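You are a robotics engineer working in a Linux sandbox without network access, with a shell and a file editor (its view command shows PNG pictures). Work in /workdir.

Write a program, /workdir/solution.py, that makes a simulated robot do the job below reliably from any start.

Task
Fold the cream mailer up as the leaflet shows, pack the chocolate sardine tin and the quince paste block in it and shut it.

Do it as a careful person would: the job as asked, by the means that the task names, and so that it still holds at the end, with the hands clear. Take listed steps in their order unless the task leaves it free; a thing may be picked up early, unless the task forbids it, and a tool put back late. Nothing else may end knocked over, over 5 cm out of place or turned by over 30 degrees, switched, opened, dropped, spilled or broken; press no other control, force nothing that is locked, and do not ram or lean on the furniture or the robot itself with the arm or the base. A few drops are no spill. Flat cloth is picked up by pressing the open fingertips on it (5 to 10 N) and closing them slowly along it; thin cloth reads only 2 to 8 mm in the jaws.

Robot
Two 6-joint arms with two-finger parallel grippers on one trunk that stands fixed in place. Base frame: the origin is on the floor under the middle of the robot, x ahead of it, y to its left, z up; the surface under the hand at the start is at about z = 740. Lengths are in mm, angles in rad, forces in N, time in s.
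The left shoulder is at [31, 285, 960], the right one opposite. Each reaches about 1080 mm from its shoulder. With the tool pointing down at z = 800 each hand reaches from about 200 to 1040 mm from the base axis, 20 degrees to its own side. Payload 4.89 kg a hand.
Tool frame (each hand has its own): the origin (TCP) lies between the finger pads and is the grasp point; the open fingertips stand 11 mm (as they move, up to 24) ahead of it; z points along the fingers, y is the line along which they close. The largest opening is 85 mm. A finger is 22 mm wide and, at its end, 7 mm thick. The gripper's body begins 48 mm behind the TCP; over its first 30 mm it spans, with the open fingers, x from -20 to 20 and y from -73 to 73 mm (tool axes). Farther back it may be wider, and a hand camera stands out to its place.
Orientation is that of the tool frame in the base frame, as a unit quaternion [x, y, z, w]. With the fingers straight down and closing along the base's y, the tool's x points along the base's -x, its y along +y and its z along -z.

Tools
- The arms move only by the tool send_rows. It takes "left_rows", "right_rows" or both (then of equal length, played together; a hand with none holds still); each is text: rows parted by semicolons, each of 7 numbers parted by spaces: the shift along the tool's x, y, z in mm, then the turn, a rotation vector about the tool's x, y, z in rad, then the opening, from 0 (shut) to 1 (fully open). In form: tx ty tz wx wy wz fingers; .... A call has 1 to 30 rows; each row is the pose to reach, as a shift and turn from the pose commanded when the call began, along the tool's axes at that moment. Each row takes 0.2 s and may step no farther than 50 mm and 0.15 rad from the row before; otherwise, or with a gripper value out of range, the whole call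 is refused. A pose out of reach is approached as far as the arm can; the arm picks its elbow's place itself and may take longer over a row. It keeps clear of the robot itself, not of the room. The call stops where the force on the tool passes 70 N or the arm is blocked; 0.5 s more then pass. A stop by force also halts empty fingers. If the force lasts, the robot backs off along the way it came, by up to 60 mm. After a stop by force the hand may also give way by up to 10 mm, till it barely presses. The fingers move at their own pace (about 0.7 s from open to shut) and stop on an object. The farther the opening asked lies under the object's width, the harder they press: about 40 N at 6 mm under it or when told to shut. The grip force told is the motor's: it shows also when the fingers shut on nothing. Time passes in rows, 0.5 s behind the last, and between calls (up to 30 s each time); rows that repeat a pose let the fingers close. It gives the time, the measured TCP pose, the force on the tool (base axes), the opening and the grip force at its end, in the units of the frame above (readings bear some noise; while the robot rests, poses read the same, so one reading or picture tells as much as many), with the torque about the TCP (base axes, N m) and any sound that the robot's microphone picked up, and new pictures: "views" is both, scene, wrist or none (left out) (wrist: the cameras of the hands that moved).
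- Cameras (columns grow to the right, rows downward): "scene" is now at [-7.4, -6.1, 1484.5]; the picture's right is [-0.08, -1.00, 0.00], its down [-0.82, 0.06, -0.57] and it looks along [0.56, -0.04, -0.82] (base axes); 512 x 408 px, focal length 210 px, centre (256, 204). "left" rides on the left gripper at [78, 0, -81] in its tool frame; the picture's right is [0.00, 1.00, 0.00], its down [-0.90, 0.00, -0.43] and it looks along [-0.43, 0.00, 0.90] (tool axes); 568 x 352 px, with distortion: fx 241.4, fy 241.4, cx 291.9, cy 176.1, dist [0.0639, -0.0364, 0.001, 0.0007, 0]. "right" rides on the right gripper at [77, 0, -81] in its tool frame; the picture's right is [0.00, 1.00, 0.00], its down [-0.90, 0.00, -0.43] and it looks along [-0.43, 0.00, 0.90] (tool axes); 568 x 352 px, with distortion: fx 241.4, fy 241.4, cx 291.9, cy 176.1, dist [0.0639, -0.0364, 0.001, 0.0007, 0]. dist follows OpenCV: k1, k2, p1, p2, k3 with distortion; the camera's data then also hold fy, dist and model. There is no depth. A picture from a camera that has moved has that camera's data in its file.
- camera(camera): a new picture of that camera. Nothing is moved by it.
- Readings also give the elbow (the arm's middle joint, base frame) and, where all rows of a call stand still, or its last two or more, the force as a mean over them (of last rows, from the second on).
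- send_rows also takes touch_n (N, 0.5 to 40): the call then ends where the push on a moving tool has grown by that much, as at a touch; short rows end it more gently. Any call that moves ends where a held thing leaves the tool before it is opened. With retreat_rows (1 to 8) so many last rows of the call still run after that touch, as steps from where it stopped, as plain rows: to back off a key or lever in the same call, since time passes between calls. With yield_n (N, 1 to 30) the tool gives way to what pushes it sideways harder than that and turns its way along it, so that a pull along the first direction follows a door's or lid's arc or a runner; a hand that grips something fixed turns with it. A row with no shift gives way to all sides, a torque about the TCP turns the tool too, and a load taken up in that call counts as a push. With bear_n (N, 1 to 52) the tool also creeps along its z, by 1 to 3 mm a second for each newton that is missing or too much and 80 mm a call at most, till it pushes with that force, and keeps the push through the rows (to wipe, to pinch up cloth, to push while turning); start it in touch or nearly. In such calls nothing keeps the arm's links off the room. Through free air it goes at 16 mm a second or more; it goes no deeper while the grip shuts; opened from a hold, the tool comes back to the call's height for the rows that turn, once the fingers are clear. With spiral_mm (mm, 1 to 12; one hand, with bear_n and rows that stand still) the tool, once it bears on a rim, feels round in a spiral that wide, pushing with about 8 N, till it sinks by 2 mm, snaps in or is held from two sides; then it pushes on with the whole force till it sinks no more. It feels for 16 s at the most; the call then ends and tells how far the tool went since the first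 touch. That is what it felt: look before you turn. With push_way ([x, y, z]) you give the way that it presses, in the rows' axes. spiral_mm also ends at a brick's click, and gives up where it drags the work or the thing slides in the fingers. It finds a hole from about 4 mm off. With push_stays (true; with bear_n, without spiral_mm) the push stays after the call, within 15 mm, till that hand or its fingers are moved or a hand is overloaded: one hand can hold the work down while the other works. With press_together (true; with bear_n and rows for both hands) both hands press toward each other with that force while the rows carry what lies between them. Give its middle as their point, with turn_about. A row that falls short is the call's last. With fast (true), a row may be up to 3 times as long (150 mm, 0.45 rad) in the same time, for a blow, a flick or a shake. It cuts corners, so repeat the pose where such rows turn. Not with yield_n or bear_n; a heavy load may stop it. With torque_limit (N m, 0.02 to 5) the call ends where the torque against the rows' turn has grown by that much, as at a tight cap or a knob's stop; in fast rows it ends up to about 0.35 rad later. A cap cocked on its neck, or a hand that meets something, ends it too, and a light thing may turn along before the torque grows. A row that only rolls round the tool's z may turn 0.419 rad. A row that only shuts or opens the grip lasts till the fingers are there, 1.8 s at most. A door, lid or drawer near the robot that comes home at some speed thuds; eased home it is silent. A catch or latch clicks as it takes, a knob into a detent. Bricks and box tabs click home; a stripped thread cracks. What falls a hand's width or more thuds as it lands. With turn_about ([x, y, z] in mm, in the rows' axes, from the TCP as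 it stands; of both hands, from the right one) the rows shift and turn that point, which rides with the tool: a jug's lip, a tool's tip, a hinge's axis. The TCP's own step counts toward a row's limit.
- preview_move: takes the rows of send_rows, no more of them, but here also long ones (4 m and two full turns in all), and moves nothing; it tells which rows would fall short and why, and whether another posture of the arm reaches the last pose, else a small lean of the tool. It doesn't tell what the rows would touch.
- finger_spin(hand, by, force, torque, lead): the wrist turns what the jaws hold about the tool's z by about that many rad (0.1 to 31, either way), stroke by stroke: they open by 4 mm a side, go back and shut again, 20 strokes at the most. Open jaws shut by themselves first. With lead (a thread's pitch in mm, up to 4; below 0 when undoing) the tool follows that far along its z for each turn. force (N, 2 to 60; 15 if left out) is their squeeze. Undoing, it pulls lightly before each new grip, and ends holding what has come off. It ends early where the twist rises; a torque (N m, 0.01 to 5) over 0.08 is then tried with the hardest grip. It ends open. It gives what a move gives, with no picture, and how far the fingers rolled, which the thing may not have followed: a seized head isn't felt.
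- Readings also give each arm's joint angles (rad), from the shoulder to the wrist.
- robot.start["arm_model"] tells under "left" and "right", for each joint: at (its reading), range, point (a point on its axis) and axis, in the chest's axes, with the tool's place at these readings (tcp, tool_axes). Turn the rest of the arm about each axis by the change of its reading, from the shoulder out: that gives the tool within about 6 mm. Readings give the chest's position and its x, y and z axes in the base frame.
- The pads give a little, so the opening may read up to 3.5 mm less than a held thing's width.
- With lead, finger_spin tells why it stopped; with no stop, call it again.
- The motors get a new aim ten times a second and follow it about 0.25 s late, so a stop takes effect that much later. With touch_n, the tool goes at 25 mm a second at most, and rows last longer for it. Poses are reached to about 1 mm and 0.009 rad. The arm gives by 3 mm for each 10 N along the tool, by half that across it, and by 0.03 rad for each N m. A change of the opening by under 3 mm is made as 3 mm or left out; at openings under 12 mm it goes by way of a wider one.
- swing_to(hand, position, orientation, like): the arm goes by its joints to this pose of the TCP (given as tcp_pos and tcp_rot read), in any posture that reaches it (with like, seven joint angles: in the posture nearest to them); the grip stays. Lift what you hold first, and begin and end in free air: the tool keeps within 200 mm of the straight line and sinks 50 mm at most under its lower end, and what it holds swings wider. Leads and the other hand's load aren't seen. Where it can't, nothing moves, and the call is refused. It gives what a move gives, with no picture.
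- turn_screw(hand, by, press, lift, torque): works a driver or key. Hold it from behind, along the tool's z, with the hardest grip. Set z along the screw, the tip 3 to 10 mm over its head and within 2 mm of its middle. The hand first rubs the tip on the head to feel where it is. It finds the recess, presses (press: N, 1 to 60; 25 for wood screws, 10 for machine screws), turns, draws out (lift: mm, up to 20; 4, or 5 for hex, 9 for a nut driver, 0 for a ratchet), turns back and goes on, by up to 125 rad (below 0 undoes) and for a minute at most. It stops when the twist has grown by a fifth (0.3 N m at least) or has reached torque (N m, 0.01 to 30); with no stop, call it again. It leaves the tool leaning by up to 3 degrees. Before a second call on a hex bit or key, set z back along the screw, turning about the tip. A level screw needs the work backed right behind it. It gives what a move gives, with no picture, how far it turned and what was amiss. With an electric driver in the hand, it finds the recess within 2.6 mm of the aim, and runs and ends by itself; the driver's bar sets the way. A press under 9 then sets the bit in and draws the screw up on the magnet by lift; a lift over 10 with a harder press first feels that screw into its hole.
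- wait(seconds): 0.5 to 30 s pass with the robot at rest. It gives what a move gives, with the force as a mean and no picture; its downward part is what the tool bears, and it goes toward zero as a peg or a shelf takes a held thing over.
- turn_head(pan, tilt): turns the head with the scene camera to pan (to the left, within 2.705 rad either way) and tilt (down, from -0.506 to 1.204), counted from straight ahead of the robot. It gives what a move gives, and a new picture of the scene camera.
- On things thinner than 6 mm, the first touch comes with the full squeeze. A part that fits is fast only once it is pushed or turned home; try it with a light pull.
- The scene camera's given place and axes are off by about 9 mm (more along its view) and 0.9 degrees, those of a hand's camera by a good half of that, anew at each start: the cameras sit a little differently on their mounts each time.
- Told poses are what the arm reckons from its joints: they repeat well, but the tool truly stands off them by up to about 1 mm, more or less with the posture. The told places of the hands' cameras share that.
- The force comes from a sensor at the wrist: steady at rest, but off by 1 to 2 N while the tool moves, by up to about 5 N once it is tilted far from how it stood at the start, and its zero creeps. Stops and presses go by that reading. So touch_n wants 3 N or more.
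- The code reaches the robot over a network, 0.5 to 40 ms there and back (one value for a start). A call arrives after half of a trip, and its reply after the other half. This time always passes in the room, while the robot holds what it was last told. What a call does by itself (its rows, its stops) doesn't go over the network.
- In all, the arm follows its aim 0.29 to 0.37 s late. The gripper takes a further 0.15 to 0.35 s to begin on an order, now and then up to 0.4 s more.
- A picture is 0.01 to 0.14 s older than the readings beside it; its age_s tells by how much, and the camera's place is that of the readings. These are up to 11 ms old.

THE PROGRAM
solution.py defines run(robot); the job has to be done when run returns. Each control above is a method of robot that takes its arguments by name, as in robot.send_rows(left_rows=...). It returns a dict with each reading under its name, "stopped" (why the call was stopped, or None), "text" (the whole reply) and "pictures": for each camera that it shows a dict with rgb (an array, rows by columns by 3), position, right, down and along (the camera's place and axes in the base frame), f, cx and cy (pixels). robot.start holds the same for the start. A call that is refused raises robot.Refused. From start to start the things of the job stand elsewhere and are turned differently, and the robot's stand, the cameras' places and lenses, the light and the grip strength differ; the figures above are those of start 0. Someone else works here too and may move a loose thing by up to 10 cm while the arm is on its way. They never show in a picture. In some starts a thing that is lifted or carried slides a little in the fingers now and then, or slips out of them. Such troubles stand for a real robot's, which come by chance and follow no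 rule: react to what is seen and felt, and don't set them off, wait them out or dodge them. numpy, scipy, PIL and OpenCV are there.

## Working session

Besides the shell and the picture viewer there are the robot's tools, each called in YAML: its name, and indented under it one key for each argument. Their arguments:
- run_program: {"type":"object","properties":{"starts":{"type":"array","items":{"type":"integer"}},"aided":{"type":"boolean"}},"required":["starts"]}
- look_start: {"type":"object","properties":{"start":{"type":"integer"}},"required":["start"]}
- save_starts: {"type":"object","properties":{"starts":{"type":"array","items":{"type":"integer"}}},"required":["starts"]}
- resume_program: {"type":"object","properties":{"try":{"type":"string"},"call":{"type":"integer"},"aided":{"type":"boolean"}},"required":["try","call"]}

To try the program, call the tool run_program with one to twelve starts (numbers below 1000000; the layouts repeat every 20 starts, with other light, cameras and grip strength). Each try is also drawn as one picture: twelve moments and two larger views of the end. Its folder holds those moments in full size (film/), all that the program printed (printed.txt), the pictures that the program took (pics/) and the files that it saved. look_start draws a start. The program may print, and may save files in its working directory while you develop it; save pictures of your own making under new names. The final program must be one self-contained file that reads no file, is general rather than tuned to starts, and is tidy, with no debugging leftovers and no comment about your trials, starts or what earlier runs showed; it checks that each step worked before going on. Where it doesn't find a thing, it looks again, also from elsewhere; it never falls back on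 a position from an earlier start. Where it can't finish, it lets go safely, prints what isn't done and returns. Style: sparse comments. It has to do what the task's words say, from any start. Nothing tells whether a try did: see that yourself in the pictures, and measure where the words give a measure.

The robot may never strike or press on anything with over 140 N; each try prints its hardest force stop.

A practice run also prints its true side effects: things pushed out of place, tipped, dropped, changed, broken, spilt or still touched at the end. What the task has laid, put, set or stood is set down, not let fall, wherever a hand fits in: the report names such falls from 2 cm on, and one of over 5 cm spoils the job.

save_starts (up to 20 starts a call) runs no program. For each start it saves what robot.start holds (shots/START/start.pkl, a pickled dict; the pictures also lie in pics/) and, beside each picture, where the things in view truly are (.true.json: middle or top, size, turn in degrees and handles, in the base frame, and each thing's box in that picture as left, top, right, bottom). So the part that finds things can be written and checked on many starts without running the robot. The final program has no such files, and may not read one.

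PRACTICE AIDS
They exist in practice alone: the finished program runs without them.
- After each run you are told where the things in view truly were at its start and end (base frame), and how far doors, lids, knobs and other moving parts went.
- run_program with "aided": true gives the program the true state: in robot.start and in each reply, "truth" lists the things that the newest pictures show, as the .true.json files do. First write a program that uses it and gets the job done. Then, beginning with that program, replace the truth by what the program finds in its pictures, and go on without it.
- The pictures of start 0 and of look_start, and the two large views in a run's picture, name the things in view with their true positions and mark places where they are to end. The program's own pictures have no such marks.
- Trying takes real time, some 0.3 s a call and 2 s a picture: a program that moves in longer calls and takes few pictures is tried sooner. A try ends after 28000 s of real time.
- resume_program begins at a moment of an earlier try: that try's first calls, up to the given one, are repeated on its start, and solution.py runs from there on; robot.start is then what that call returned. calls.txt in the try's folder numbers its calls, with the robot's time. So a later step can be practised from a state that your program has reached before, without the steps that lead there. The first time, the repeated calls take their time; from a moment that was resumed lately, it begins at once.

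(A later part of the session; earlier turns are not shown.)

```bash
cd /workdir && cat dev/e12.py; echo ------; cat dev/e13.py; echo ------; cat dev/lib.py
```

```text
import pickle


def look_pose(b, h):
    s = SIDE[h]
    return b.at([-10, 105 * s, 300], hand(0, 18 * s, 180 - 90 * s))


def save(b, tag):
    b.k = getattr(b, 'k', 0) + 1
    o, yaw = b.truth_pose()
    pickle.dump(dict(tag=tag, r={k: v for k, v in b.r.items()}, T=dict(b.T), fresh=set(b.fresh), o=o, yaw=yaw, guess=(b.o.copy(), b.yaw())), open('look_%02d_%s.pkl' % (b.k, tag), 'wb'))


def look(b, tag, hands=HANDS, via=()):
    b.move(**{h: [park(b, h)] * (h in via) + [look_pose(b, h)] for h in hands}, rest=2, views='wrist')
    save(b, tag); b.show('LOOK ' + tag, []); b.frame()


def survey(b):
    c = b.o + 60 * b.M[:, 0]
    for x, y, lx, ly, cam in ((0, 190, 0, 8, -90), (-90, 135, 12, 4, 0), (-40, 110, 0, 18, 90)):
        b.move(**{h: (c + [x, y * s, 320], hand(lx, ly * s, 180 - cam * s), 0) for h, s in SIDE.items()}, rest=2, views='wrist')
        save(b, 'cal')


def fold_box(b):
    look(b, 'square')
    front_wall(b); look(b, 'front')
    break_lid(b)
    back_wall(b); look(b, 'back')
    hold(b, 'left', right=park(b, 'right', 120))
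    ears(b, 'right')
    release(b, 'left', right=park(b, 'right')); look(b, 'rightears')
    b.move(left=park(b, 'left'))
    take_front(b)
    ears(b, 'left')
    look(b, 'leftears', ['left'], ['left'])
    break_sides(b)
    b.move(left=park(b, 'left'))
    raise_lid(b, (108,))
    look(b, 'raised', ['left'], ['left'])
    side_wall(b, 'left')
    look(b, 'leftside', ['left'])
    take_side(b, 'left')
    leave_front(b)
    side_wall(b, 'right')
    look(b, 'rightside', ['right'])
    leave_side(b, 'left')
    look(b, 'box')


def finish(b):
    lid = 180 - b.angle('back wall') - b.angle('lid')
    take_tuck(b, 'left', lid, right=park(b, 'right'))
    wing(b, 'right', lid)
    leave_tuck(b, 'left', lid)
    look(b, 'rightwing')
    lid = 180 - b.angle('back wall') - b.angle('lid')
    take_tuck(b, 'right', lid, left=park(b, 'left'))
    wing(b, 'left', lid)
    look(b, 'wings', ['left'])
    lean_on_wall(b)
    fold_tuck(b, lid)
    look(b, 'tuck', ['right'])
    lower_lid(b)
    look(b, 'lowered', ['right'])
    shut(b)
    b.move(right=park(b, 'right'))
    release(b, 'left')
    look(b, 'shut')


def run(robot):
    b = Rig(robot); b.frame()
    try:
        m, t, q = b.T['cream mailer'], b.T['chocolate sardine tin'], b.T['quince paste block']
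        t = dict(centre=(np.array(t['centre']) + q['centre']) / 2, yaw=t['yaw'] + 4, size=[140, 180])
        save(b, 'start')
        survey(b); b.frame()
        square_up(b, EDGES[int(m['centre'][0] * 1000 + m['centre'][1])], (np.array(t['centre']), t['yaw'], np.array(t['size'][:2]) / 2))
        fold_box(b)
        pack(b, 'quince paste block', 55, (5, 0, 3), 180)
        pack(b, 'chocolate sardine tin', 58, (-6, 0, 24), 270)
        look(b, 'packed')
        finish(b)
    except Failed as e:
        print('failed', e)
    print('real', time.time() - b.t0)
------


def run(robot):
    b = Rig(robot); b.frame()
    b.aim['right'] = b.at(*on_front(91, 5))
    h, s = 'left', 1

    def astride(d, z, lean=12, g=None):
        R = hand(0, -lean * s)
        w = (d + 44 * np.sin(rad(lean))) / np.cos(rad(lean))
        p, R, _ = b.at(np.array([0, (94.5 - d) * s, z]) + R[:, 1] * s * w / 2, R, w / 85)
        return p, R, (w - 1.7) / 85 if g is None else g

    def show(t):
        print(t, 'w%.1f' % b.r[h + '_opening'], fmt(b.tip(h)), fmt(b.force(h)), fmt(b.r[h + '_wrist_torque'], 2), fmt(b.force('right')), [b.angle('left ' + n) for n in ('outer wall', 'wall top', 'inner wall')], b.T['cream mailer']['tilt'])

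    b.move(**{h: [astride(55, 20, 4)] + [astride(d, 17) for d in (41, 36, 31, 27, 23, 19, 16)]}, rest=2); show('16')
    b.move(**{h: astride(9.5, 16, 12, 0)}, rest=3); show('shut')
    for lean, z in ((15, 14), (18, 12), (21, 10.5), (24, 9)):
        b.move(**{h: astride(9.5, z, lean, 0)}, rest=1); show('%s %s' % (lean, z))
    b.move(**{h: astride(9.5, 12, 20, 0.45)}, rest=2); show('open')
    b.wait(3); show('later')
------
import time
import cv2
import numpy as np
from scipy.optimize import least_squares
from scipy.spatial.transform import Rotation as Rot

HANDS = ('left', 'right')
rad = np.radians
X, Y, Z = np.eye(3)


class Failed(Exception):
    pass


def unit(v):
    v = np.asarray(v, float)
    return v / np.linalg.norm(v)


def turn(axis, deg):
    return cv2.Rodrigues(unit(axis) * rad(deg))[0]


def hand(lx, ly, cam=180):
    down = turn(Z, cam) @ np.diag([1., -1, -1])
    lean = np.hypot(lx, ly)
    return turn([-ly, lx, 0], lean) @ down if lean else down


def tip_ahead(g):
    return 11 + 0.92 * (np.sqrt(57.15 ** 2 - (42.5 * g - 4.9) ** 2) - 43)


def fmt(v, k=1):
    return '[' + ' '.join('%.*f' % (k, x) for x in v) + ']'


PIVOT = {'front wall': (-59, 0), 'back wall': (59, 0), 'left outer wall': (0, 93), 'right outer wall': (0, -93)}


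class Rig:
    def __init__(self, robot):
        self.robot = robot
        self.r = robot.start
        self.aim = {}
        self.n = 0
        self.log = open('log.txt', 'w')
        self.trace = open('trace.txt', 'w')
        self.notes = open('notes.txt', 'w')
        self.T = {}
        self.t0 = time.time()
        for h in HANDS:
            self.sync(h, self.r[h + '_opening'] / 85.2)
        self.note(self.r)

    def note(self, r):
        self.r = r if 'left_tcp_pos' in r else self.r
        self.fresh = set()
        for t in r.get('truth') or []:
            self.T[t['name']] = t
            self.fresh.add(t['name'])

    def sync(self, h, g=None):
        g = self.aim[h][2] if g is None else min(g, 1)
        self.aim[h] = (np.array(self.r[h + '_tcp_pos']), Rot.from_quat(self.r[h + '_tcp_rot']).as_matrix(), g)

    def truth_pose(self):
        m = self.T['cream mailer']
        a, p = [(0, 0)], [m['centre'][:2]]
        for n, q in PIVOT.items():
            if 'cream mailer ' + n in self.fresh:
                a.append(q); p.append(self.T['cream mailer ' + n]['pivot'][:2])
        a, p = np.array(a, float) @ [1, 1j], np.array(p) @ [1, 1j]
        w = ((p - p.mean()) * np.conj(a - a.mean())).sum() + 8000 * np.exp(1j * rad(m['yaw'] + 90))
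        o = p.mean() - w / abs(w) * a.mean()
        return np.array([o.real, o.imag, 740]), np.degrees(np.angle(w))

    def frame(self):
        self.o, yaw = self.truth_pose()
        self.M = turn(Z, yaw)

    def yaw(self):
        return np.degrees(np.arctan2(self.M[1, 0], self.M[0, 0]))

    def angle(self, name):
        return self.T['cream mailer ' + name]['now']

    def at(self, tip, R, g=0):
        R = self.M @ R
        return self.o + self.M @ np.asarray(tip, float) - R[:, 2] * tip_ahead(g), R, g

    def tip(self, h):
        R = Rot.from_quat(self.r[h + '_tcp_rot']).as_matrix()
        p = np.array(self.r[h + '_tcp_pos']) + R[:, 2] * tip_ahead(self.aim[h][2])
        return self.M.T @ (p - self.o)

    def force(self, h):
        return self.M.T @ np.array(self.r.get(h + '_mean force', self.r[h + '_contact_force']))

    def move(self, step=45, spin=0.14, rest=0, **kw):
        paths = {h: kw.pop(h) for h in HANDS if h in kw}
        paths = {h: [w] if isinstance(w, tuple) else list(w) for h, w in paths.items()}
        rows = {h: [] for h in paths}
        last = {h: self.aim[h] for h in paths}
        for i in range(max(map(len, paths.values()))):
            goal = {h: w[min(i, len(w) - 1)] for h, w in paths.items()}
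            w = {h: Rot.from_matrix(last[h][1].T @ goal[h][1]).as_rotvec() for h in paths}
            n = max(int(max(np.linalg.norm(goal[h][0] - last[h][0]) / step, np.linalg.norm(w[h]) / spin) - 1e-6) + 1 for h in paths)
            for h in paths:
                (p0, R0, g0), (p1, R1, g1) = last[h], goal[h]
                for k in np.arange(1, n + 1) / n:
                    rows[h].append((p0 + (p1 - p0) * k, R0 @ Rot.from_rotvec(w[h] * k).as_matrix(), g0 + (g1 - g0) * k))
            last = goal
        for h in paths:
            rows[h] += [rows[h][-1]] * rest
        views = kw.pop('views', None)
        while any(rows.values()):
            n = min(30, len(next(iter(rows.values()))))
            for h in paths:
                n = min([n] + [i for i, q in enumerate(rows[h][:n]) if Rot.from_matrix(self.aim[h][1].T @ q[1]).magnitude() > 2.6])
            args = dict(kw)
            for h in paths:
                p0, R0, _ = self.aim[h]
                args[h + '_rows'] = ';'.join(' '.join('%.4f' % v for v in np.r_[R0.T @ (p - p0), Rot.from_matrix(R0.T @ R).as_rotvec(), g]) for p, R, g in rows[h][:n])
                self.aim[h] = rows[h][n - 1]
            for i in range(n):
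                q = [rows[h][i] if h in paths else self.aim[h] for h in HANDS]
                self.trace.write(' '.join('%.3f' % v for v in np.concatenate([[self.n + 1]] + [np.r_[self.M.T @ (p + R[:, 2] * tip_ahead(g) - self.o), Rot.from_matrix(self.M.T @ R).as_rotvec(), g] for p, R, g in q])) + '\n')
            self.trace.flush()
            for h in paths:
                rows[h] = rows[h][n:]
            if views and not any(rows.values()):
                args['views'] = views
            r = self.robot.send_rows(**args)
            self.record(r)
            short = 'out of reach' in r['text']
            if r['stopped'] or short or 'bear_n' in kw:
                for h in HANDS if r['stopped'] else paths:
                    self.sync(h)
            if short:
                raise Failed('out of reach')
            if r['stopped']:
                if 'touch_n' not in kw and 'left the tool' not in r['stopped']:
                    raise Failed(r['stopped'])
                return r['stopped']

    def record(self, r):
        self.n += 1
        self.note(r)
        self.log.write('--- call %d\n%s\n' % (self.n, r['text']))
        self.log.flush()
        for l in r['text'].split('\n'):
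            if ('sound' in l or 'reach' in l or 'stopped' in l or 'heard' in l or 'click' in l):
                print('  #%d %s' % (self.n, l[:200]))

    def wait(self, s):
        while s > 0:
            self.record(self.robot.wait(seconds=min(s, 30)))
            s -= 30

    def cam(self, name):
        r = self.robot.camera(camera=name)
        self.record(r)
        return r['pictures'][name]

    def show(self, tag='', hands=HANDS):
        short = lambda n: ''.join(w[0] for w in n.split()[2:]) if 'lid wing' not in n else n.split()[2][0] + 'wing'
        a = ' '.join('%s=%.0f' % (short(n), self.T[n]['now']) for n in sorted(self.fresh) if 'now' in self.T[n] and abs(self.T[n]['now']) > 0.6)
        o, yaw = self.truth_pose()
        d = self.M.T @ (o - self.o)
        dy = yaw - np.degrees(np.arctan2(self.M[1, 0], self.M[0, 0]))
        print('#%d %.0fs %s ' % (self.n, self.r['time'], tag) + ' '.join('%s%s F%s' % (h[0].upper(), fmt(self.tip(h)), fmt(self.force(h))) for h in hands) + ' M%s t%.0f ' % (fmt([d[0], d[1], dy]), self.T['cream mailer']['tilt']) + a, file=self.notes, flush=True)


class Crease:
    def __init__(self, point, flat, up):
        self.point, self.flat, self.up = (np.array(v, float) for v in (point, flat, up))

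    def along(self, a):
        return self.flat * np.cos(rad(a)) + self.up * np.sin(rad(a))

    def behind(self, a, r, R, gap=0):
        m = self.along(a + 90)
        return self.point + r * self.along(a) - (1.5 + gap + 11 * abs(m @ R[:, 0]) + 6.5 * abs(m @ R[:, 1])) * m
```

```bash
cd /workdir; cat dev/dry.py; cat dev/replay.py; cat dev/vt.py
```

```text
"dry.py 'code' : run stage code on a mock robot (no physics) and replay its rows on the canonical layouts"
import sys, os, pickle, io, contextlib; sys.path.insert(0,'/workdir/dev')
import numpy as np
from scipy.spatial.transform import Rotation as Rot
import replay, g6
ns={}; exec(open('/workdir/solution.py').read(),ns)
class Mock:
    def __init__(s):
        s.start=dict(pickle.load(open('/workdir/shots/0/start.pkl','rb'))); s.r=s.start; s.r['truth']=[]
    def send_rows(s,**k):
        s.r=dict(s.r,stopped=None,text='',time=s.r['time']+.5)
        for h in('left','right'):
            if h+'_rows' in k:
                rows=k[h+'_rows'].split(';'); v=np.array(rows[-1].split(),float); R=Rot.from_quat(s.r[h+'_tcp_rot'])
                s.r[h+'_tcp_pos']=np.array(s.r[h+'_tcp_pos'])+R.apply(v[:3]); s.r[h+'_tcp_rot']=(R*Rot.from_rotvec(v[3:6])).as_quat(); s.r[h+'_opening']=85*v[6]
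        s.r['time']+=.2*len(rows)
        return s.r
    def wait(s,seconds): s.r=dict(s.r,time=s.r['time']+seconds); return s.r
import tempfile; os.chdir(tempfile.mkdtemp())
Rig=ns['Rig']; marks=[]
def frame(b): b.o=np.array([400,150,740.]); b.M=np.eye(3)
Rig.frame=frame; Rig.show=lambda b,tag='',*a: marks.append('%d:%s'%(b.n,tag)); Rig.angle=lambda b,n:{'front wall':80,'back wall':90,'lid':-12}.get(n,0)
ns['catch_edge']=lambda b,h,edge,out,R,push=6:(np.array([*edge,0.])+out*6.5,np.zeros(3))
ns['save']=lambda *a: None
b=Rig(Mock()); b.frame()
b.move(left=b.at([0,230,170],ns['hand'](5,10)),right=b.at([0,-230,170],ns['hand'](5,-10))); n0=b.n
with contextlib.redirect_stdout(io.StringIO()): exec(sys.argv[1],dict(ns,b=b))
print('%.0f s'%b.r['time'],' '.join(marks))
keep=[]
for r in np.loadtxt('trace.txt'):
    if r[0]>n0 and (not keep or np.abs((r-keep[-1])[1:]*np.tile([1,1,1,200,200,200,0],2)).max()>22): keep.append(r)
replay.replay(keep,g6.CANON)
"replay.py run first last [all|x,y,yaw ...]: arm clearances of a run's commanded rows; default grid x(330,370,410,460) by y(80,150,220,290)"
import sys; sys.path.insert(0,'/workdir/dev')
from geo import *
def replay(keep,lays):
    bad={}
    t=np.linspace(0,1,8)[:,None]
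    for i,lay in enumerate(lays):
        q={'left':None,'right':None}; old={}; C={}
        def leaf(P):
            d=P[:,[0,2]]-[foot(lay),740]; u=np.array([.589,.808]); k=np.clip(d@u,0,328)
            return (np.linalg.norm(d-k[:,None]*u,axis=1)*np.where((d@[-.808,.589]<0)&(d[:,1]<265),-1,1)).min()
        for r in keep:
            for h,v in(('left',r[1:8]),('right',r[8:15])):
                if h in old and np.abs(old[h]-v).max()<1e-3: continue
                old[h]=v
                q[h],e=reach(h,lay,v[:3],Rot.from_rotvec(v[3:6]).as_matrix(),v[6],q[h]); rep,C[h]=arm_report(h,q[h])
                rep['leaf']=min((leaf(C[h][n][0]+(C[h][n][1]-C[h][n][0])*t)-C[h][n][2],n) for n in('fore','w1','w2','w3','cam','grip'))
                if e>1: rep={'ik':(-e,'')}
                for k,x in rep.items():
                    if x[0]<(36 if k=='self' else 15): bad.setdefault((h[0].upper()+k,x[1]),[]).append((x[0],int(r[0]),i))
            x=pair(C['left'],C['right'])
            if x[0]<36 and x[1]!='grip-grip': bad.setdefault(('pair',x[1]),[]).append((x[0],int(r[0]),i))
    for (k,n),v in sorted(bad.items()):
        w={}
        for x in v: w[x[2]]=min(w.get(x[2],99),x[0])
        print('%s %s calls %s:'%(k,n,','.join(map(str,sorted({x[1] for x in v})[:8]))),' '.join('%s=%.0f'%(i if lays is LAY else '%d/%d'%lays[i][:2],x) for i,x in sorted(w.items())))
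if __name__=='__main__':
    T=np.loadtxt(sys.argv[1]+'/trace.txt'); a,b=int(sys.argv[2]),int(sys.argv[3])
    keep=[]
    for r in T:
        if a<=r[0]<=b and (not keep or np.abs((r-keep[-1])[1:]*np.tile([1,1,1,200,200,200,0],2)).max()>22): keep.append(r)
    replay(keep,GRID if len(sys.argv)==4 else LAY if sys.argv[4]=='all' else [tuple(map(float,s.split(','))) for s in sys.argv[4:]])
import sys, glob, pickle, time, numpy as np, cv2
from PIL import Image
for f in sorted(glob.glob('/workdir/src/*.py')): exec(compile(open(f).read(),f,'exec'))
def fmt(v, k=1): return '[' + ' '.join('%.*f' % (k, x) for x in v) + ']'
NAMES={'front':'front wall','back':'back wall','lid':'lid','tuck':'tuck flap'}
for h in HANDS: NAMES.update({h+' front ear':h+' front ear',h+' back ear':h+' back ear',h+' wing':h+' lid wing',h+' outer':h+' outer wall',h+' top':h+' wall top',h+' inner':h+' inner wall'})
def looks(run): return [pickle.load(open(f,'rb')) for f in sorted(glob.glob('/workdir/runs/%s/look_*.pkl'%run))]
def truth(d):
    s={k:d['T'].get('cream mailer '+v,{}).get('now',0) for k,v in NAMES.items()}; s.update(x=d['o'][0],y=d['o'][1],yaw=d['yaw']); return s
def draw(v,state,k=2):
    im=cv2.resize(np.clip(v.rgb*(0.5+0.5*v.free[...,None]),0,255).astype(np.uint8),None,fx=k,fy=k,interpolation=cv2.INTER_CUBIC); o=Outline(v,state)
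    for p,r in zip(o.uv,o.contrast(1).max(1)): cv2.circle(im,tuple(np.round((p+.5)*k-.5).astype(int).tolist()),1,(0,0,255) if r>.04 else (255,0,0),-1)
    return im
def sheet(ims,n,f='/tmp/m.png'):
    ims=list(ims)
    while len(ims)%n: ims.append(ims[0]*0)
    Image.fromarray(np.vstack([np.hstack(ims[i:i+n]) for i in range(0,len(ims),n)])).save(f)
def calibrated(run):
    L=looks(run); cams={h:Camera() for h in HANDS}; calibrate([d['r'] for d in L[1:4]],cams,truth(L[3]))
    return L,cams
def views(d,mount): return [View(p,d['r'],mount[h]) for h,p in d['r']['pictures'].items() if h in HANDS]
def short(k): return ''.join(w[0] for w in k.split()) if ' ' in k else k
def diff(s,T,lim=3): return fmt([s[k]-T[k] for k in ('x','y','yaw')])+' '+' '.join('%s%+.0f'%(short(k),s[k]-T[k]) for k in HINGES if abs(s[k]-T[k])>lim)
```

```bash
cd /workdir && cat runs/045_start11/notes.txt | cut -c1-260 | head -130; ls runs/045_start11
```

```text
#11 26s off L[75.9 187.5 129.5] F[0.1 -0.5 -0.7] R[79.9 -158.6 129.7] F[0.4 0.5 -1.1] M[0.0 4.3 -0.0] t0 
#12 30s LOOK square  M[0.0 4.2 0.0] t0 
#16 37s hold L[22.3 4.8 6.0] F[-10.7 -0.4 43.2] R[-143.8 -37.9 -11.4] F[0.3 0.0 1.4] M[0.0 0.0 0.0] t0 
#23 45s under R[-130.6 -38.5 12.0] F[-9.4 -2.4 -0.4] M[1.2 0.4 0.3] t0 fw=20
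#24 47s mid R[-98.9 -37.1 43.1] F[-3.4 1.0 0.7] M[1.2 0.4 0.3] t0 fw=58
#25 50s over L[23.3 5.2 5.9] F[-7.8 0.4 42.1] R[-20.1 -37.6 39.5] F[-6.8 -0.3 3.8] M[1.2 0.4 0.3] t0 fw=139 lfe=-8 rfe=-8
#27 57s rest R[-71.9 -38.4 55.7] F[0.8 -0.5 1.1] M[1.2 0.4 0.3] t0 fw=86 lfe=-1 rfe=-1
#29 63s LOOK front  M[1.2 0.4 0.3] t0 fw=81 lfe=-1 rfe=-1
#42 88s broke L[195.7 100.4 93.2] F[3.2 4.3 1.2] M[0.0 0.4 -0.1] t0 bw=10 fw=81 lfe=-1 lwing=5 l=41 rfe=-1
#43 90s rest L[255.2 105.1 30.1] F[-0.4 0.8 0.1] M[0.0 0.4 -0.1] t0 fw=81 lfe=-1 lwing=1 l=11 rfe=-1
#44 92s scoop L[222.5 99.7 37.1] F[-0.6 1.5 -0.5] M[0.0 0.4 -0.1] t0 bw=5 fw=81 lfe=-1 lwing=1 l=22 rfe=-1
#45 94s up L[91.7 99.6 148.1] F[1.2 1.1 -0.5] M[0.0 0.4 -0.1] t0 bw=57 fw=81 lfe=-1 lwing=2 l=38 rfe=-1
#46 96s down L[88.6 44.7 101.9] F[0.7 2.4 1.2] M[0.0 0.4 -0.1] t0 bw=64 fw=81 lfe=-1 lwing=1 l=33 rfe=-1
#47 98s down L[80.4 30.0 56.8] F[6.0 0.1 13.8] R[-14.8 20.5 7.1] F[-2.9 -8.0 36.7] M[0.0 0.4 -0.1] t0 bw=75 fw=81 lfe=-1 lwing=1 l=18 rfe=-1
#48 99s mid L[46.7 30.3 52.3] F[2.4 1.5 -0.4] R[-14.8 20.7 7.1] F[-3.5 -8.3 37.2] M[0.0 0.4 -0.1] t0 bw=107 fw=81 lfe=-1 lwing=1 l=16 rfe=-1
#49 103s over L[13.3 30.2 23.6] F[12.8 -1.2 25.5] R[-14.9 20.7 7.1] F[-4.2 -7.8 36.6] M[-0.2 0.4 -0.3] t0 bw=158 fw=81 lbe=-67 lfe=-1 lwing=1 l=-68 rbe=-67 rfe=-1
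#51 111s rest  M[0.0 0.6 0.0] t0 bw=88 fw=81 lbe=-40 lfe=-1 lwing=1 l=-37 rbe=-40 rfe=-1
#52 113s off L[110.2 240.2 190.0] F[0.1 -0.1 -0.9] R[-14.6 21.1 7.2] F[-2.7 -6.8 36.6] M[0.0 0.8 0.0] t0 bw=86 fw=81 lbe=-40 lfe=-1 lwing=1 l=-37 rbe=-40 rfe=-1
#54 118s LOOK back  M[-0.2 0.2 0.2] t0 bw=86 fw=81 lbe=-40 lfe=-1 lwing=1 l=-37 rbe=-40 rfe=-1
#60 136s over L[0.9 35.7 3.5] F[-11.5 -1.9 43.0] R[37.3 -58.6 29.9] F[-0.6 -1.3 0.8] M[0.2 -0.0 -0.2] t0 bw=82 fw=81 lbe=-40 lfe=-1 l=-37 rbe=156 rfe=-1
#62 142s rest R[27.7 -180.1 55.1] F[-0.2 -0.3 0.4] M[0.2 0.2 -0.3] t0 bw=82 fw=81 lbe=-40 lfe=-1 rbe=91 rfe=-1
#65 150s over L[1.2 35.7 3.5] F[-10.9 -1.8 42.9] R[-42.0 -59.4 31.2] F[0.3 -0.9 1.3] M[0.8 0.2 -0.3] t0 bw=82 fw=71 lbe=-40 lfe=-1 l=-37 rbe=91 rfe=156
#67 157s rest R[-32.9 -184.1 54.9] F[-0.5 0.3 0.5] M[0.8 0.2 -0.3] t0 bw=82 fw=70 lbe=-40 lfe=-1 l=-37 rbe=91 rfe=90
#69 163s LOOK rightears  M[0.8 0.2 -0.3] t0 bw=82 fw=70 lbe=-40 lfe=-1 lwing=1 l=-37 rbe=91 rfe=90
#74 172s pinch L[30.6 219.5 190.3] F[-0.5 -0.3 -0.8] R[-60.6 -24.4 35.5] F[-1.4 -1.5 12.3] M[-1.0 0.0 -0.0] t0 bw=81 fw=88 lfe=-1 lwing=1 l=-37 rbe=91 rfe=90
#77 182s over L[38.4 59.3 30.0] F[-2.6 -0.3 -1.2] R[-60.6 -24.5 34.8] F[-0.4 -1.0 9.8] M[-0.8 -0.8 -0.2] t0 bw=74 fw=88 lbe=153 lfe=-1 lwing=1 l=-37 rbe=91 rfe=90
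#79 188s rest L[28.6 180.6 55.2] F[-2.8 -0.8 -2.2] M[-1.0 -0.4 0.1] t0 bw=73 fw=88 lbe=89 lfe=-1 lwing=1 rbe=91 rfe=90
#82 196s over L[-34.8 60.7 28.1] F[-2.1 0.6 -2.0] R[-60.5 -24.6 33.8] F[-1.2 -1.9 8.7] M[-0.8 -0.8 -0.2] t0 bw=73 fw=88 lbe=89 lfe=156 lwing=1 rbe=91 rfe=90
#84 203s rest L[-27.7 185.4 54.6] F[-2.5 -0.2 -1.7] M[-1.6 -0.4 0.1] t0 bw=73 fw=88 lbe=89 lfe=90 lwing=1 rbe=91 rfe=90
#85 206s LOOK leftears  M[-1.6 -0.4 0.1] t0 bw=73 fw=88 lbe=89 lfe=90 l=-37 rbe=91 rfe=90
#87 211s rolled R[-59.0 24.9 113.4] F[-0.3 -0.0 0.6] M[-0.9 23.0 0.0] t40 bw=74 fw=90 lbe=88 lfe=89 low=30 lwt=6 l=-37 rbe=91 rfe=90
#89 217s rolled R[-59.3 -62.1 80.9] F[-0.2 -0.9 2.0] M[-0.5 -22.8 0.0] t40 bw=74 fw=90 lbe=88 lfe=89 low=11 l=-37 rbe=90 rfe=90 riw=4 row=31 rwt=5
#91 221s down R[-57.9 -24.7 33.9] F[-1.6 -3.4 10.7] M[-0.2 0.6 0.4] t0 bw=74 fw=91 lbe=88 lfe=89 low=11 l=-37 rbe=90 rfe=90 riw=1 row=12 rwt=1
#94 228s lid 108 L[52.7 125.4 136.4] F[-1.5 0.8 -3.0] M[-0.2 0.9 0.9] t2 bw=92 fw=92 lbe=88 lfe=89 lwing=10 lwt=1 l=-1 rbe=90 rfe=90 row=11 rwt=1
#96 234s rest  M[-0.2 0.1 0.4] t0 bw=91 fw=91 lbe=88 lfe=89 lwing=1 lwt=1 l=-13 rbe=90 rfe=90 row=11 rwt=1
#98 239s LOOK raised  M[-0.2 0.0 0.4] t0 bw=90 fw=91 lbe=88 lfe=89 low=11 l=-14 rbe=90 rfe=90 riw=1 row=11 rwt=1
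#100 246s up L[0.8 117.6 112.5] F[-0.7 0.9 -0.9] M[-0.0 -0.2 -0.2] t0 bw=89 fw=91 lbe=90 lfe=90 liw=6 lwing=1 low=90 lwt=7 l=-14 rbe=90 rfe=90 row=11
#101 250s down L[0.7 65.4 30.6] F[-0.5 -0.8 2.3] M[-0.0 -0.6 -0.4] t0 bw=89 fw=91 lbe=90 lfe=90 liw=27 lwing=1 low=90 lwt=99 l=-14 rbe=90 rfe=90 row=11
#102 252s w25 L[1.0 90.0 19.4] F[0.7 -3.4 3.9] M[0.0 0.0 -0.2] t0 bw=89 fw=91 lbe=90 lfe=90 liw=96 lwing=1 low=90 lwt=74 l=-14 rbe=90 rfe=90 row=11
#103 255s shut 9.2 L[0.8 90.4 18.5] F[-4.4 -0.5 26.5] M[0.0 0.0 -0.2] t0 bw=89 fw=91 lbe=90 lfe=90 liw=109 lwing=1 low=90 lwt=71 l=-14 rbe=90 rfe=90 row=11
#104 256s opened L[0.5 90.2 10.6] F[0.2 -0.9 0.6] M[-0.0 -0.2 -0.2] t0 bw=89 fw=91 lbe=90 lfe=90 liw=103 lwing=1 low=90 lwt=77 rbe=90 rfe=90 row=11 rwt=1
#107 261s press L[1.1 87.5 71.4] F[-4.3 -1.8 20.6] M[-0.0 -0.4 0.0] t0 bw=89 fw=91 lbe=90 lfe=90 liw=90 lwing=1 low=90 lwt=90 l=-14 rbe=90 rfe=90 row=11
#108 262s off L[0.6 87.3 114.2] F[-0.0 -0.5 -0.5] M[-0.0 -0.2 0.0] t0 bw=89 fw=91 lbe=90 lfe=90 liw=90 lwing=1 low=90 lwt=90 l=-14 rbe=90 rfe=90 row=11
#109 265s LOOK leftside  M[-0.0 -0.2 0.0] t0 bw=89 fw=91 lbe=90 lfe=90 liw=90 low=90 lwt=90 l=-14 rbe=90 rfe=90 row=11 rwt=1
#113 272s side L[-32.3 89.8 42.0] F[-2.9 -0.4 12.2] M[-0.0 -0.2 0.0] t0 bw=89 fw=91 lbe=90 lfe=90 liw=90 lwing=1 low=90 lwt=90 rbe=90 rfe=90 row=11 rwt=1
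#116 276s off R[-59.4 -25.7 120.8] F[0.3 0.5 -0.2] M[0.0 -0.6 0.0] t0 bw=89 fw=90 lbe=90 lfe=90 liw=90 lwing=1 low=90 lwt=90 l=-14 rbe=90 rfe=90
#118 283s up R[-0.3 -117.2 111.9] F[0.5 -1.0 0.7] M[0.0 0.5 0.1] t0 fw=90 lbe=90 lfe=90 liw=90 low=90 lwt=90 rbe=90 rfe=90 riw=6 row=90 rwt=7
#119 286s down R[-0.7 -64.3 31.0] F[0.7 0.5 2.5] M[0.2 0.6 0.3] t0 bw=89 fw=90 lbe=90 lfe=90 liw=90 low=90 lwt=90 rbe=90 rfe=90 riw=26 row=90 rwt=100
#120 289s w25 R[0.2 -89.1 19.6] F[-0.2 3.3 2.4] M[-0.0 -0.2 0.1] t0 bw=89 fw=90 lbe=90 lfe=90 liw=90 low=90 lwt=90 rbe=90 rfe=90 riw=96 row=90 rwt=74
#121 292s shut 9.2 R[0.3 -89.9 19.4] F[-3.2 -3.6 20.6] M[-0.0 -0.2 0.1] t0 bw=89 fw=90 lbe=90 lfe=90 liw=90 low=90 lwt=90 rbe=90 rfe=90 riw=113 row=90 rwt=67
#122 293s opened R[0.1 -90.1 11.5] F[0.3 0.1 0.0] M[-0.2 -0.2 0.3] t0 bw=89 fw=90 lbe=90 lfe=90 liw=90 low=90 lwt=90 rbe=90 rfe=90 riw=105 row=90 rwt=74
#125 298s press R[-0.5 -85.4 72.0] F[-2.8 0.2 15.7] M[-0.0 -0.2 0.1] t0 fw=90 lbe=90 lfe=90 liw=90 low=90 lwt=90 rbe=90 rfe=90 riw=93 row=90 rwt=87
#126 299s off R[0.3 -87.0 115.2] F[0.4 0.3 0.0] M[-0.0 -0.2 0.1] t0 fw=90 lbe=90 lfe=90 liw=90 low=90 lwt=90 rbe=90 rfe=90 riw=93 row=90 rwt=86
#127 302s LOOK rightside  M[0.1 -0.1 0.2] t0 bw=89 fw=90 lbe=90 lfe=90 liw=90 lwing=1 low=90 lwt=90 l=-14 rfe=90 riw=93 rwt=86
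#131 309s LOOK box  M[-0.8 0.1 0.1] t0 lfe=90 liw=90 lwing=1 low=90 lwt=89 l=-14 rfe=90 riw=93 row=90 rwt=86
#139 328s down R[4.7 0.2 9.7] F[0.6 0.3 0.3] M[-0.1 -0.1 0.0] t0 bw=89 fw=90 lfe=90 liw=90 low=90 lwt=89 l=-14 rbe=90 rfe=90 riw=93 row=90 rwt=86
#149 347s down R[-6.2 0.1 33.1] F[-0.7 0.0 1.0] M[-0.1 -0.1 0.0] t0 bw=89 fw=90 liw=90 lwing=1 low=90 lwt=89 l=-14 rbe=90 rfe=90 riw=93 row=90 rwt=86
#152 352s LOOK packed  M[0.0 0.0 0.0] t0 lfe=90 liw=90 lwing=1 low=90 lwt=89 l=-14 rfe=90 riw=93 row=90 rwt=86
#156 357s tuck L[96.7 29.5 208.7] F[1.1 -3.7 8.3] M[-0.1 -0.1 -0.0] t0 bw=91 lbe=90 liw=90 lwing=1 low=90 lwt=89 l=-16 rbe=90 row=90 rwt=86
#158 362s mid L[96.0 29.7 208.5] F[-0.9 -3.1 7.3] R[44.7 -111.8 139.7] F[1.2 -2.1 1.3] M[-2.2 1.2 -1.1] t0 bw=91 fw=90 lwing=1 lwt=89 l=-17 rbe=90 rfe=90 riw=93 rwing=55 row=90 rwt=86 tf=1
#159 365s over L[96.5 30.4 208.2] F[1.2 -0.5 6.0] R[51.2 -46.9 137.8] F[-1.4 -0.2 1.2] M[-1.1 1.7 -0.8] t0 bw=91 fw=90 lwing=1 lwt=89 l=-18 rbe=90 rfe=90 riw=93 rwing=160 row=90 rwt=86 tf=1
#161 371s rest R[39.8 -173.7 165.7] F[-0.4 -0.2 0.5] M[-1.1 1.6 -0.7] t0 bw=91 lbe=90 lwing=1 lwt=89 l=-17 rbe=90 rfe=90 riw=93 rwing=93 row=90 rwt=86 tf=1
#164 375s off  M[-1.4 0.7 -0.1] t0 bw=91 fw=90 lwing=1 lwt=89 l=-17 rbe=90 rfe=90 riw=93 rwing=93 row=90 rwt=86 tf=1
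#165 378s LOOK rightwing  M[-1.3 0.7 -0.2] t0 lfe=90 liw=90 lwing=1 low=90 lwt=89 l=-17 rfe=90 riw=93 rwing=93 row=90 rwt=86 tf=1
#169 385s tuck R[98.3 -30.2 208.7] F[1.3 1.0 6.7] M[0.8 -0.0 0.2] t0 bw=91 lfe=90 liw=90 lwing=1 low=90 lwt=89 l=-17 riw=93 rwing=93 row=90 rwt=86
#171 390s mid L[45.0 111.1 138.4] F[-1.4 1.2 -2.3] R[97.2 -29.9 208.2] F[0.2 1.9 7.1] M[-2.0 -1.7 1.2] t0 bw=91 fw=90 lfe=90 liw=90 lwing=55 low=90 lwt=89 l=-18 riw=93 rwing=93 rwt=86
#172 393s over L[51.9 46.2 137.2] F[-3.0 -0.3 -1.4] R[98.2 -30.9 207.9] F[2.1 -2.0 5.5] M[-2.0 -1.5 0.5] t0 bw=91 fw=90 lfe=90 liw=90 lwing=161 low=90 lwt=89 l=-18 riw=93 rwing=93 rwt=86 tf=1
#174 400s rest L[40.1 173.8 165.4] F[-2.1 -0.3 -2.3] M[-2.0 -1.3 0.4] t0 bw=91 lfe=90 liw=90 lwing=94 low=90 lwt=89 l=-18 riw=93 rwing=93 row=90 rwt=86 tf=1
#175 403s LOOK wings  M[-2.0 -1.5 0.5] t0 bw=91 fw=90 liw=90 lwing=94 lwt=89 l=-18 rfe=90 riw=93 rwing=93 row=90 rwt=86 tf=1
#177 406s lean L[-5.5 97.4 69.7] F[-2.8 -1.6 7.3] M[-0.0 0.3 0.0] t0 bw=91 fw=90 lfe=90 liw=90 lwing=94 low=90 lwt=89 l=-18 riw=93 rwing=93 rwt=86 tf=1
#178 408s lean L[-5.3 97.7 69.0] F[-6.9 -3.9 29.9] M[-0.0 0.3 0.0] t0 bw=91 fw=90 lfe=90 liw=90 lwing=94 low=90 lwt=89 l=-18 riw=93 rwing=93 rwt=86 tf=1
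#179 413s over L[-5.1 98.0 68.9] F[-6.0 -2.5 28.6] R[127.7 -30.5 154.2] F[2.7 -0.0 7.4] M[-0.0 0.3 0.0] t0 bw=89 fw=90 lfe=90 liw=90 lwing=94 low=90 lwt=89 l=-52 riw=93 rwing=93 rwt=86 tf=114
#181 419s back L[-5.0 98.3 68.8] F[-5.6 -1.7 28.4] R[44.6 -30.3 200.9] F[0.7 -2.7 4.0] M[-0.0 0.3 0.0] t0 bw=90 fw=90 lfe=90 liw=90 lwing=94 low=90 lwt=89 l=-5 riw=93 rwing=93 rwt=86 tf=62
#184 423s off  M[0.1 0.5 -0.3] t0 bw=90 fw=90 lfe=90 liw=90 lwing=94 low=90 lwt=89 l=-14 riw=93 rwing=93 rwt=86 tf=60
#185 425s LOOK tuck  M[0.1 0.5 -0.3] t0 bw=90 fw=90 lbe=90 lfe=90 liw=90 lwing=94 low=90 lwt=89 l=-14 rwing=93 rwt=86 tf=60
#187 432s lowered L[-5.4 97.8 68.9] F[-5.0 -2.0 28.1] R[-17.6 -19.8 117.9] F[1.4 -0.1 1.4] M[0.0 -0.0 -0.0] t0 fw=90 lbe=90 lfe=90 liw=90 lwing=94 low=90 lwt=89 l=62 riw=93 rwing=93 rwt=86 tf=60
#189 438s rest  M[0.0 0.0 0.0] t0 bw=91 fw=90 lbe=90 lfe=90 liw=90 lwing=94 low=90 lwt=89 l=33 rwing=93 rwt=86 tf=60
#190 441s LOOK lowered  M[0.0 0.0 0.0] t0 bw=91 fw=90 liw=90 lwing=94 low=90 lwt=89 l=33 rfe=90 riw=93 rwing=93 rwt=86 tf=60
#192 444s half L[-5.3 97.8 68.9] F[-3.6 -1.9 26.7] R[-19.2 -15.4 146.5] F[0.5 0.1 -0.1] M[0.5 -0.0 0.1] t0 bw=91 fw=90 liw=90 lwing=94 low=90 lwt=89 l=38 riw=93 rwing=93 row=90 rwt=86 tf=62
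#193 446s cupped L[-5.3 97.9 68.9] F[-4.1 -1.7 27.6] R[-17.6 -15.0 129.3] F[-2.3 0.9 3.0] M[0.8 -0.0 0.2] t0 bw=90 fw=90 liw=90 lwing=94 low=90 lwt=89 l=48 rfe=90 riw=93 rwing=93 rwt=86 tf=107
#194 448s 37 L[-5.3 97.9 68.9] F[-4.0 -1.3 27.4] R[-25.5 -15.2 117.9] F[-1.8 -0.7 2.7] M[0.6 -0.0 0.1] t0 fw=90 liw=90 lwing=94 low=90 lwt=89 l=56 rfe=90 riw=93 rwing=93 row=90 rwt=86 tf=107
#195 450s 22 L[-5.2 97.9 68.9] F[-4.3 -1.8 27.6] R[-34.7 -15.1 95.0] F[-1.9 -0.7 3.1] M[0.6 -0.0 0.1] t0 fw=90 liw=90 lwing=94 low=90 lwt=89 l=70 rfe=90 riw=93 rwing=93 row=90 rwt=86 tf=106
#196 452s 14 L[-5.1 97.9 68.9] F[-4.0 -1.4 27.9] R[-38.6 -15.4 98.7] F[-0.7 0.4 0.5] M[0.6 -0.0 0.1] t0 fw=90 liw=90 lwing=94 low=90 lwt=89 l=75 rfe=90 riw=93 rwing=93 row=90 rwt=86 tf=101
#197 453s 3 L[-5.1 97.9 68.9] F[-3.9 -1.5 27.7] R[-40.7 -14.7 83.1] F[-0.4 1.2 3.1] M[0.6 -0.0 0.1] t0 fw=90 liw=90 lwing=94 low=90 lwt=89 l=86 rfe=90 riw=93 rwing=93 row=90 rwt=86 tf=93
#198 455s -2 L[-5.1 97.9 68.9] F[-4.1 -1.6 27.7] R[-41.0 -15.1 76.4] F[0.2 1.1 2.5] M[0.6 -0.0 0.1] t0 fw=90 liw=90 lwing=94 low=90 lwt=89 l=91 rfe=90 riw=93 rwing=93 row=90 rwt=86 tf=88
#199 457s -4 L[-5.1 97.9 68.9] F[-4.0 -1.5 27.5] R[-40.1 -15.3 75.6] F[0.8 1.0 6.8] M[0.6 -0.0 0.1] t0 fw=90 liw=90 lwing=94 low=90 lwt=89 l=91 rfe=90 riw=93 rwing=93 row=90 rwt=86 tf=88
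#201 464s up L[-5.1 97.9 68.9] F[-4.0 -1.5 27.7] R[-37.9 -15.0 99.5] F[-0.5 -0.7 -0.5] M[0.6 -0.0 0.1] t0 fw=90 liw=90 lwing=94 low=90 lwt=89 l=91 rfe=90 riw=93 rwing=93 row=90 rwt=86 tf=88
#204 470s LOOK shut  M[0.7 -0.0 0.1] t0 bw=91 fw=90 liw=90 lwing=94 low=90 lwt=89 l=91 riw=93 rwing=93 row=90 rwt=86 tf=88
calls.txt
film
film.png
log.txt
look_01_start.pkl
look_02_cal.pkl
look_03_cal.pkl
look_04_cal.pkl
look_05_square.pkl
look_06_front.pkl
look_07_back.pkl
look_08_rightears.pkl
look_09_leftears.pkl
look_10_raised.pkl
look_11_leftside.pkl
look_12_rightside.pkl
look_13_box.pkl
look_14_item.pkl
look_15_near.pkl
look_16_held.pkl
look_17_placed.pkl
look_18_item.pkl
look_19_near.pkl
look_20_held.pkl
look_21_placed.pkl
look_22_packed.pkl
look_23_rightwing.pkl
look_24_wings.pkl
look_25_tuck.pkl
look_26_lowered.pkl
look_27_shut.pkl
notes.txt
pics
printed.txt
solution.py
trace.txt
```

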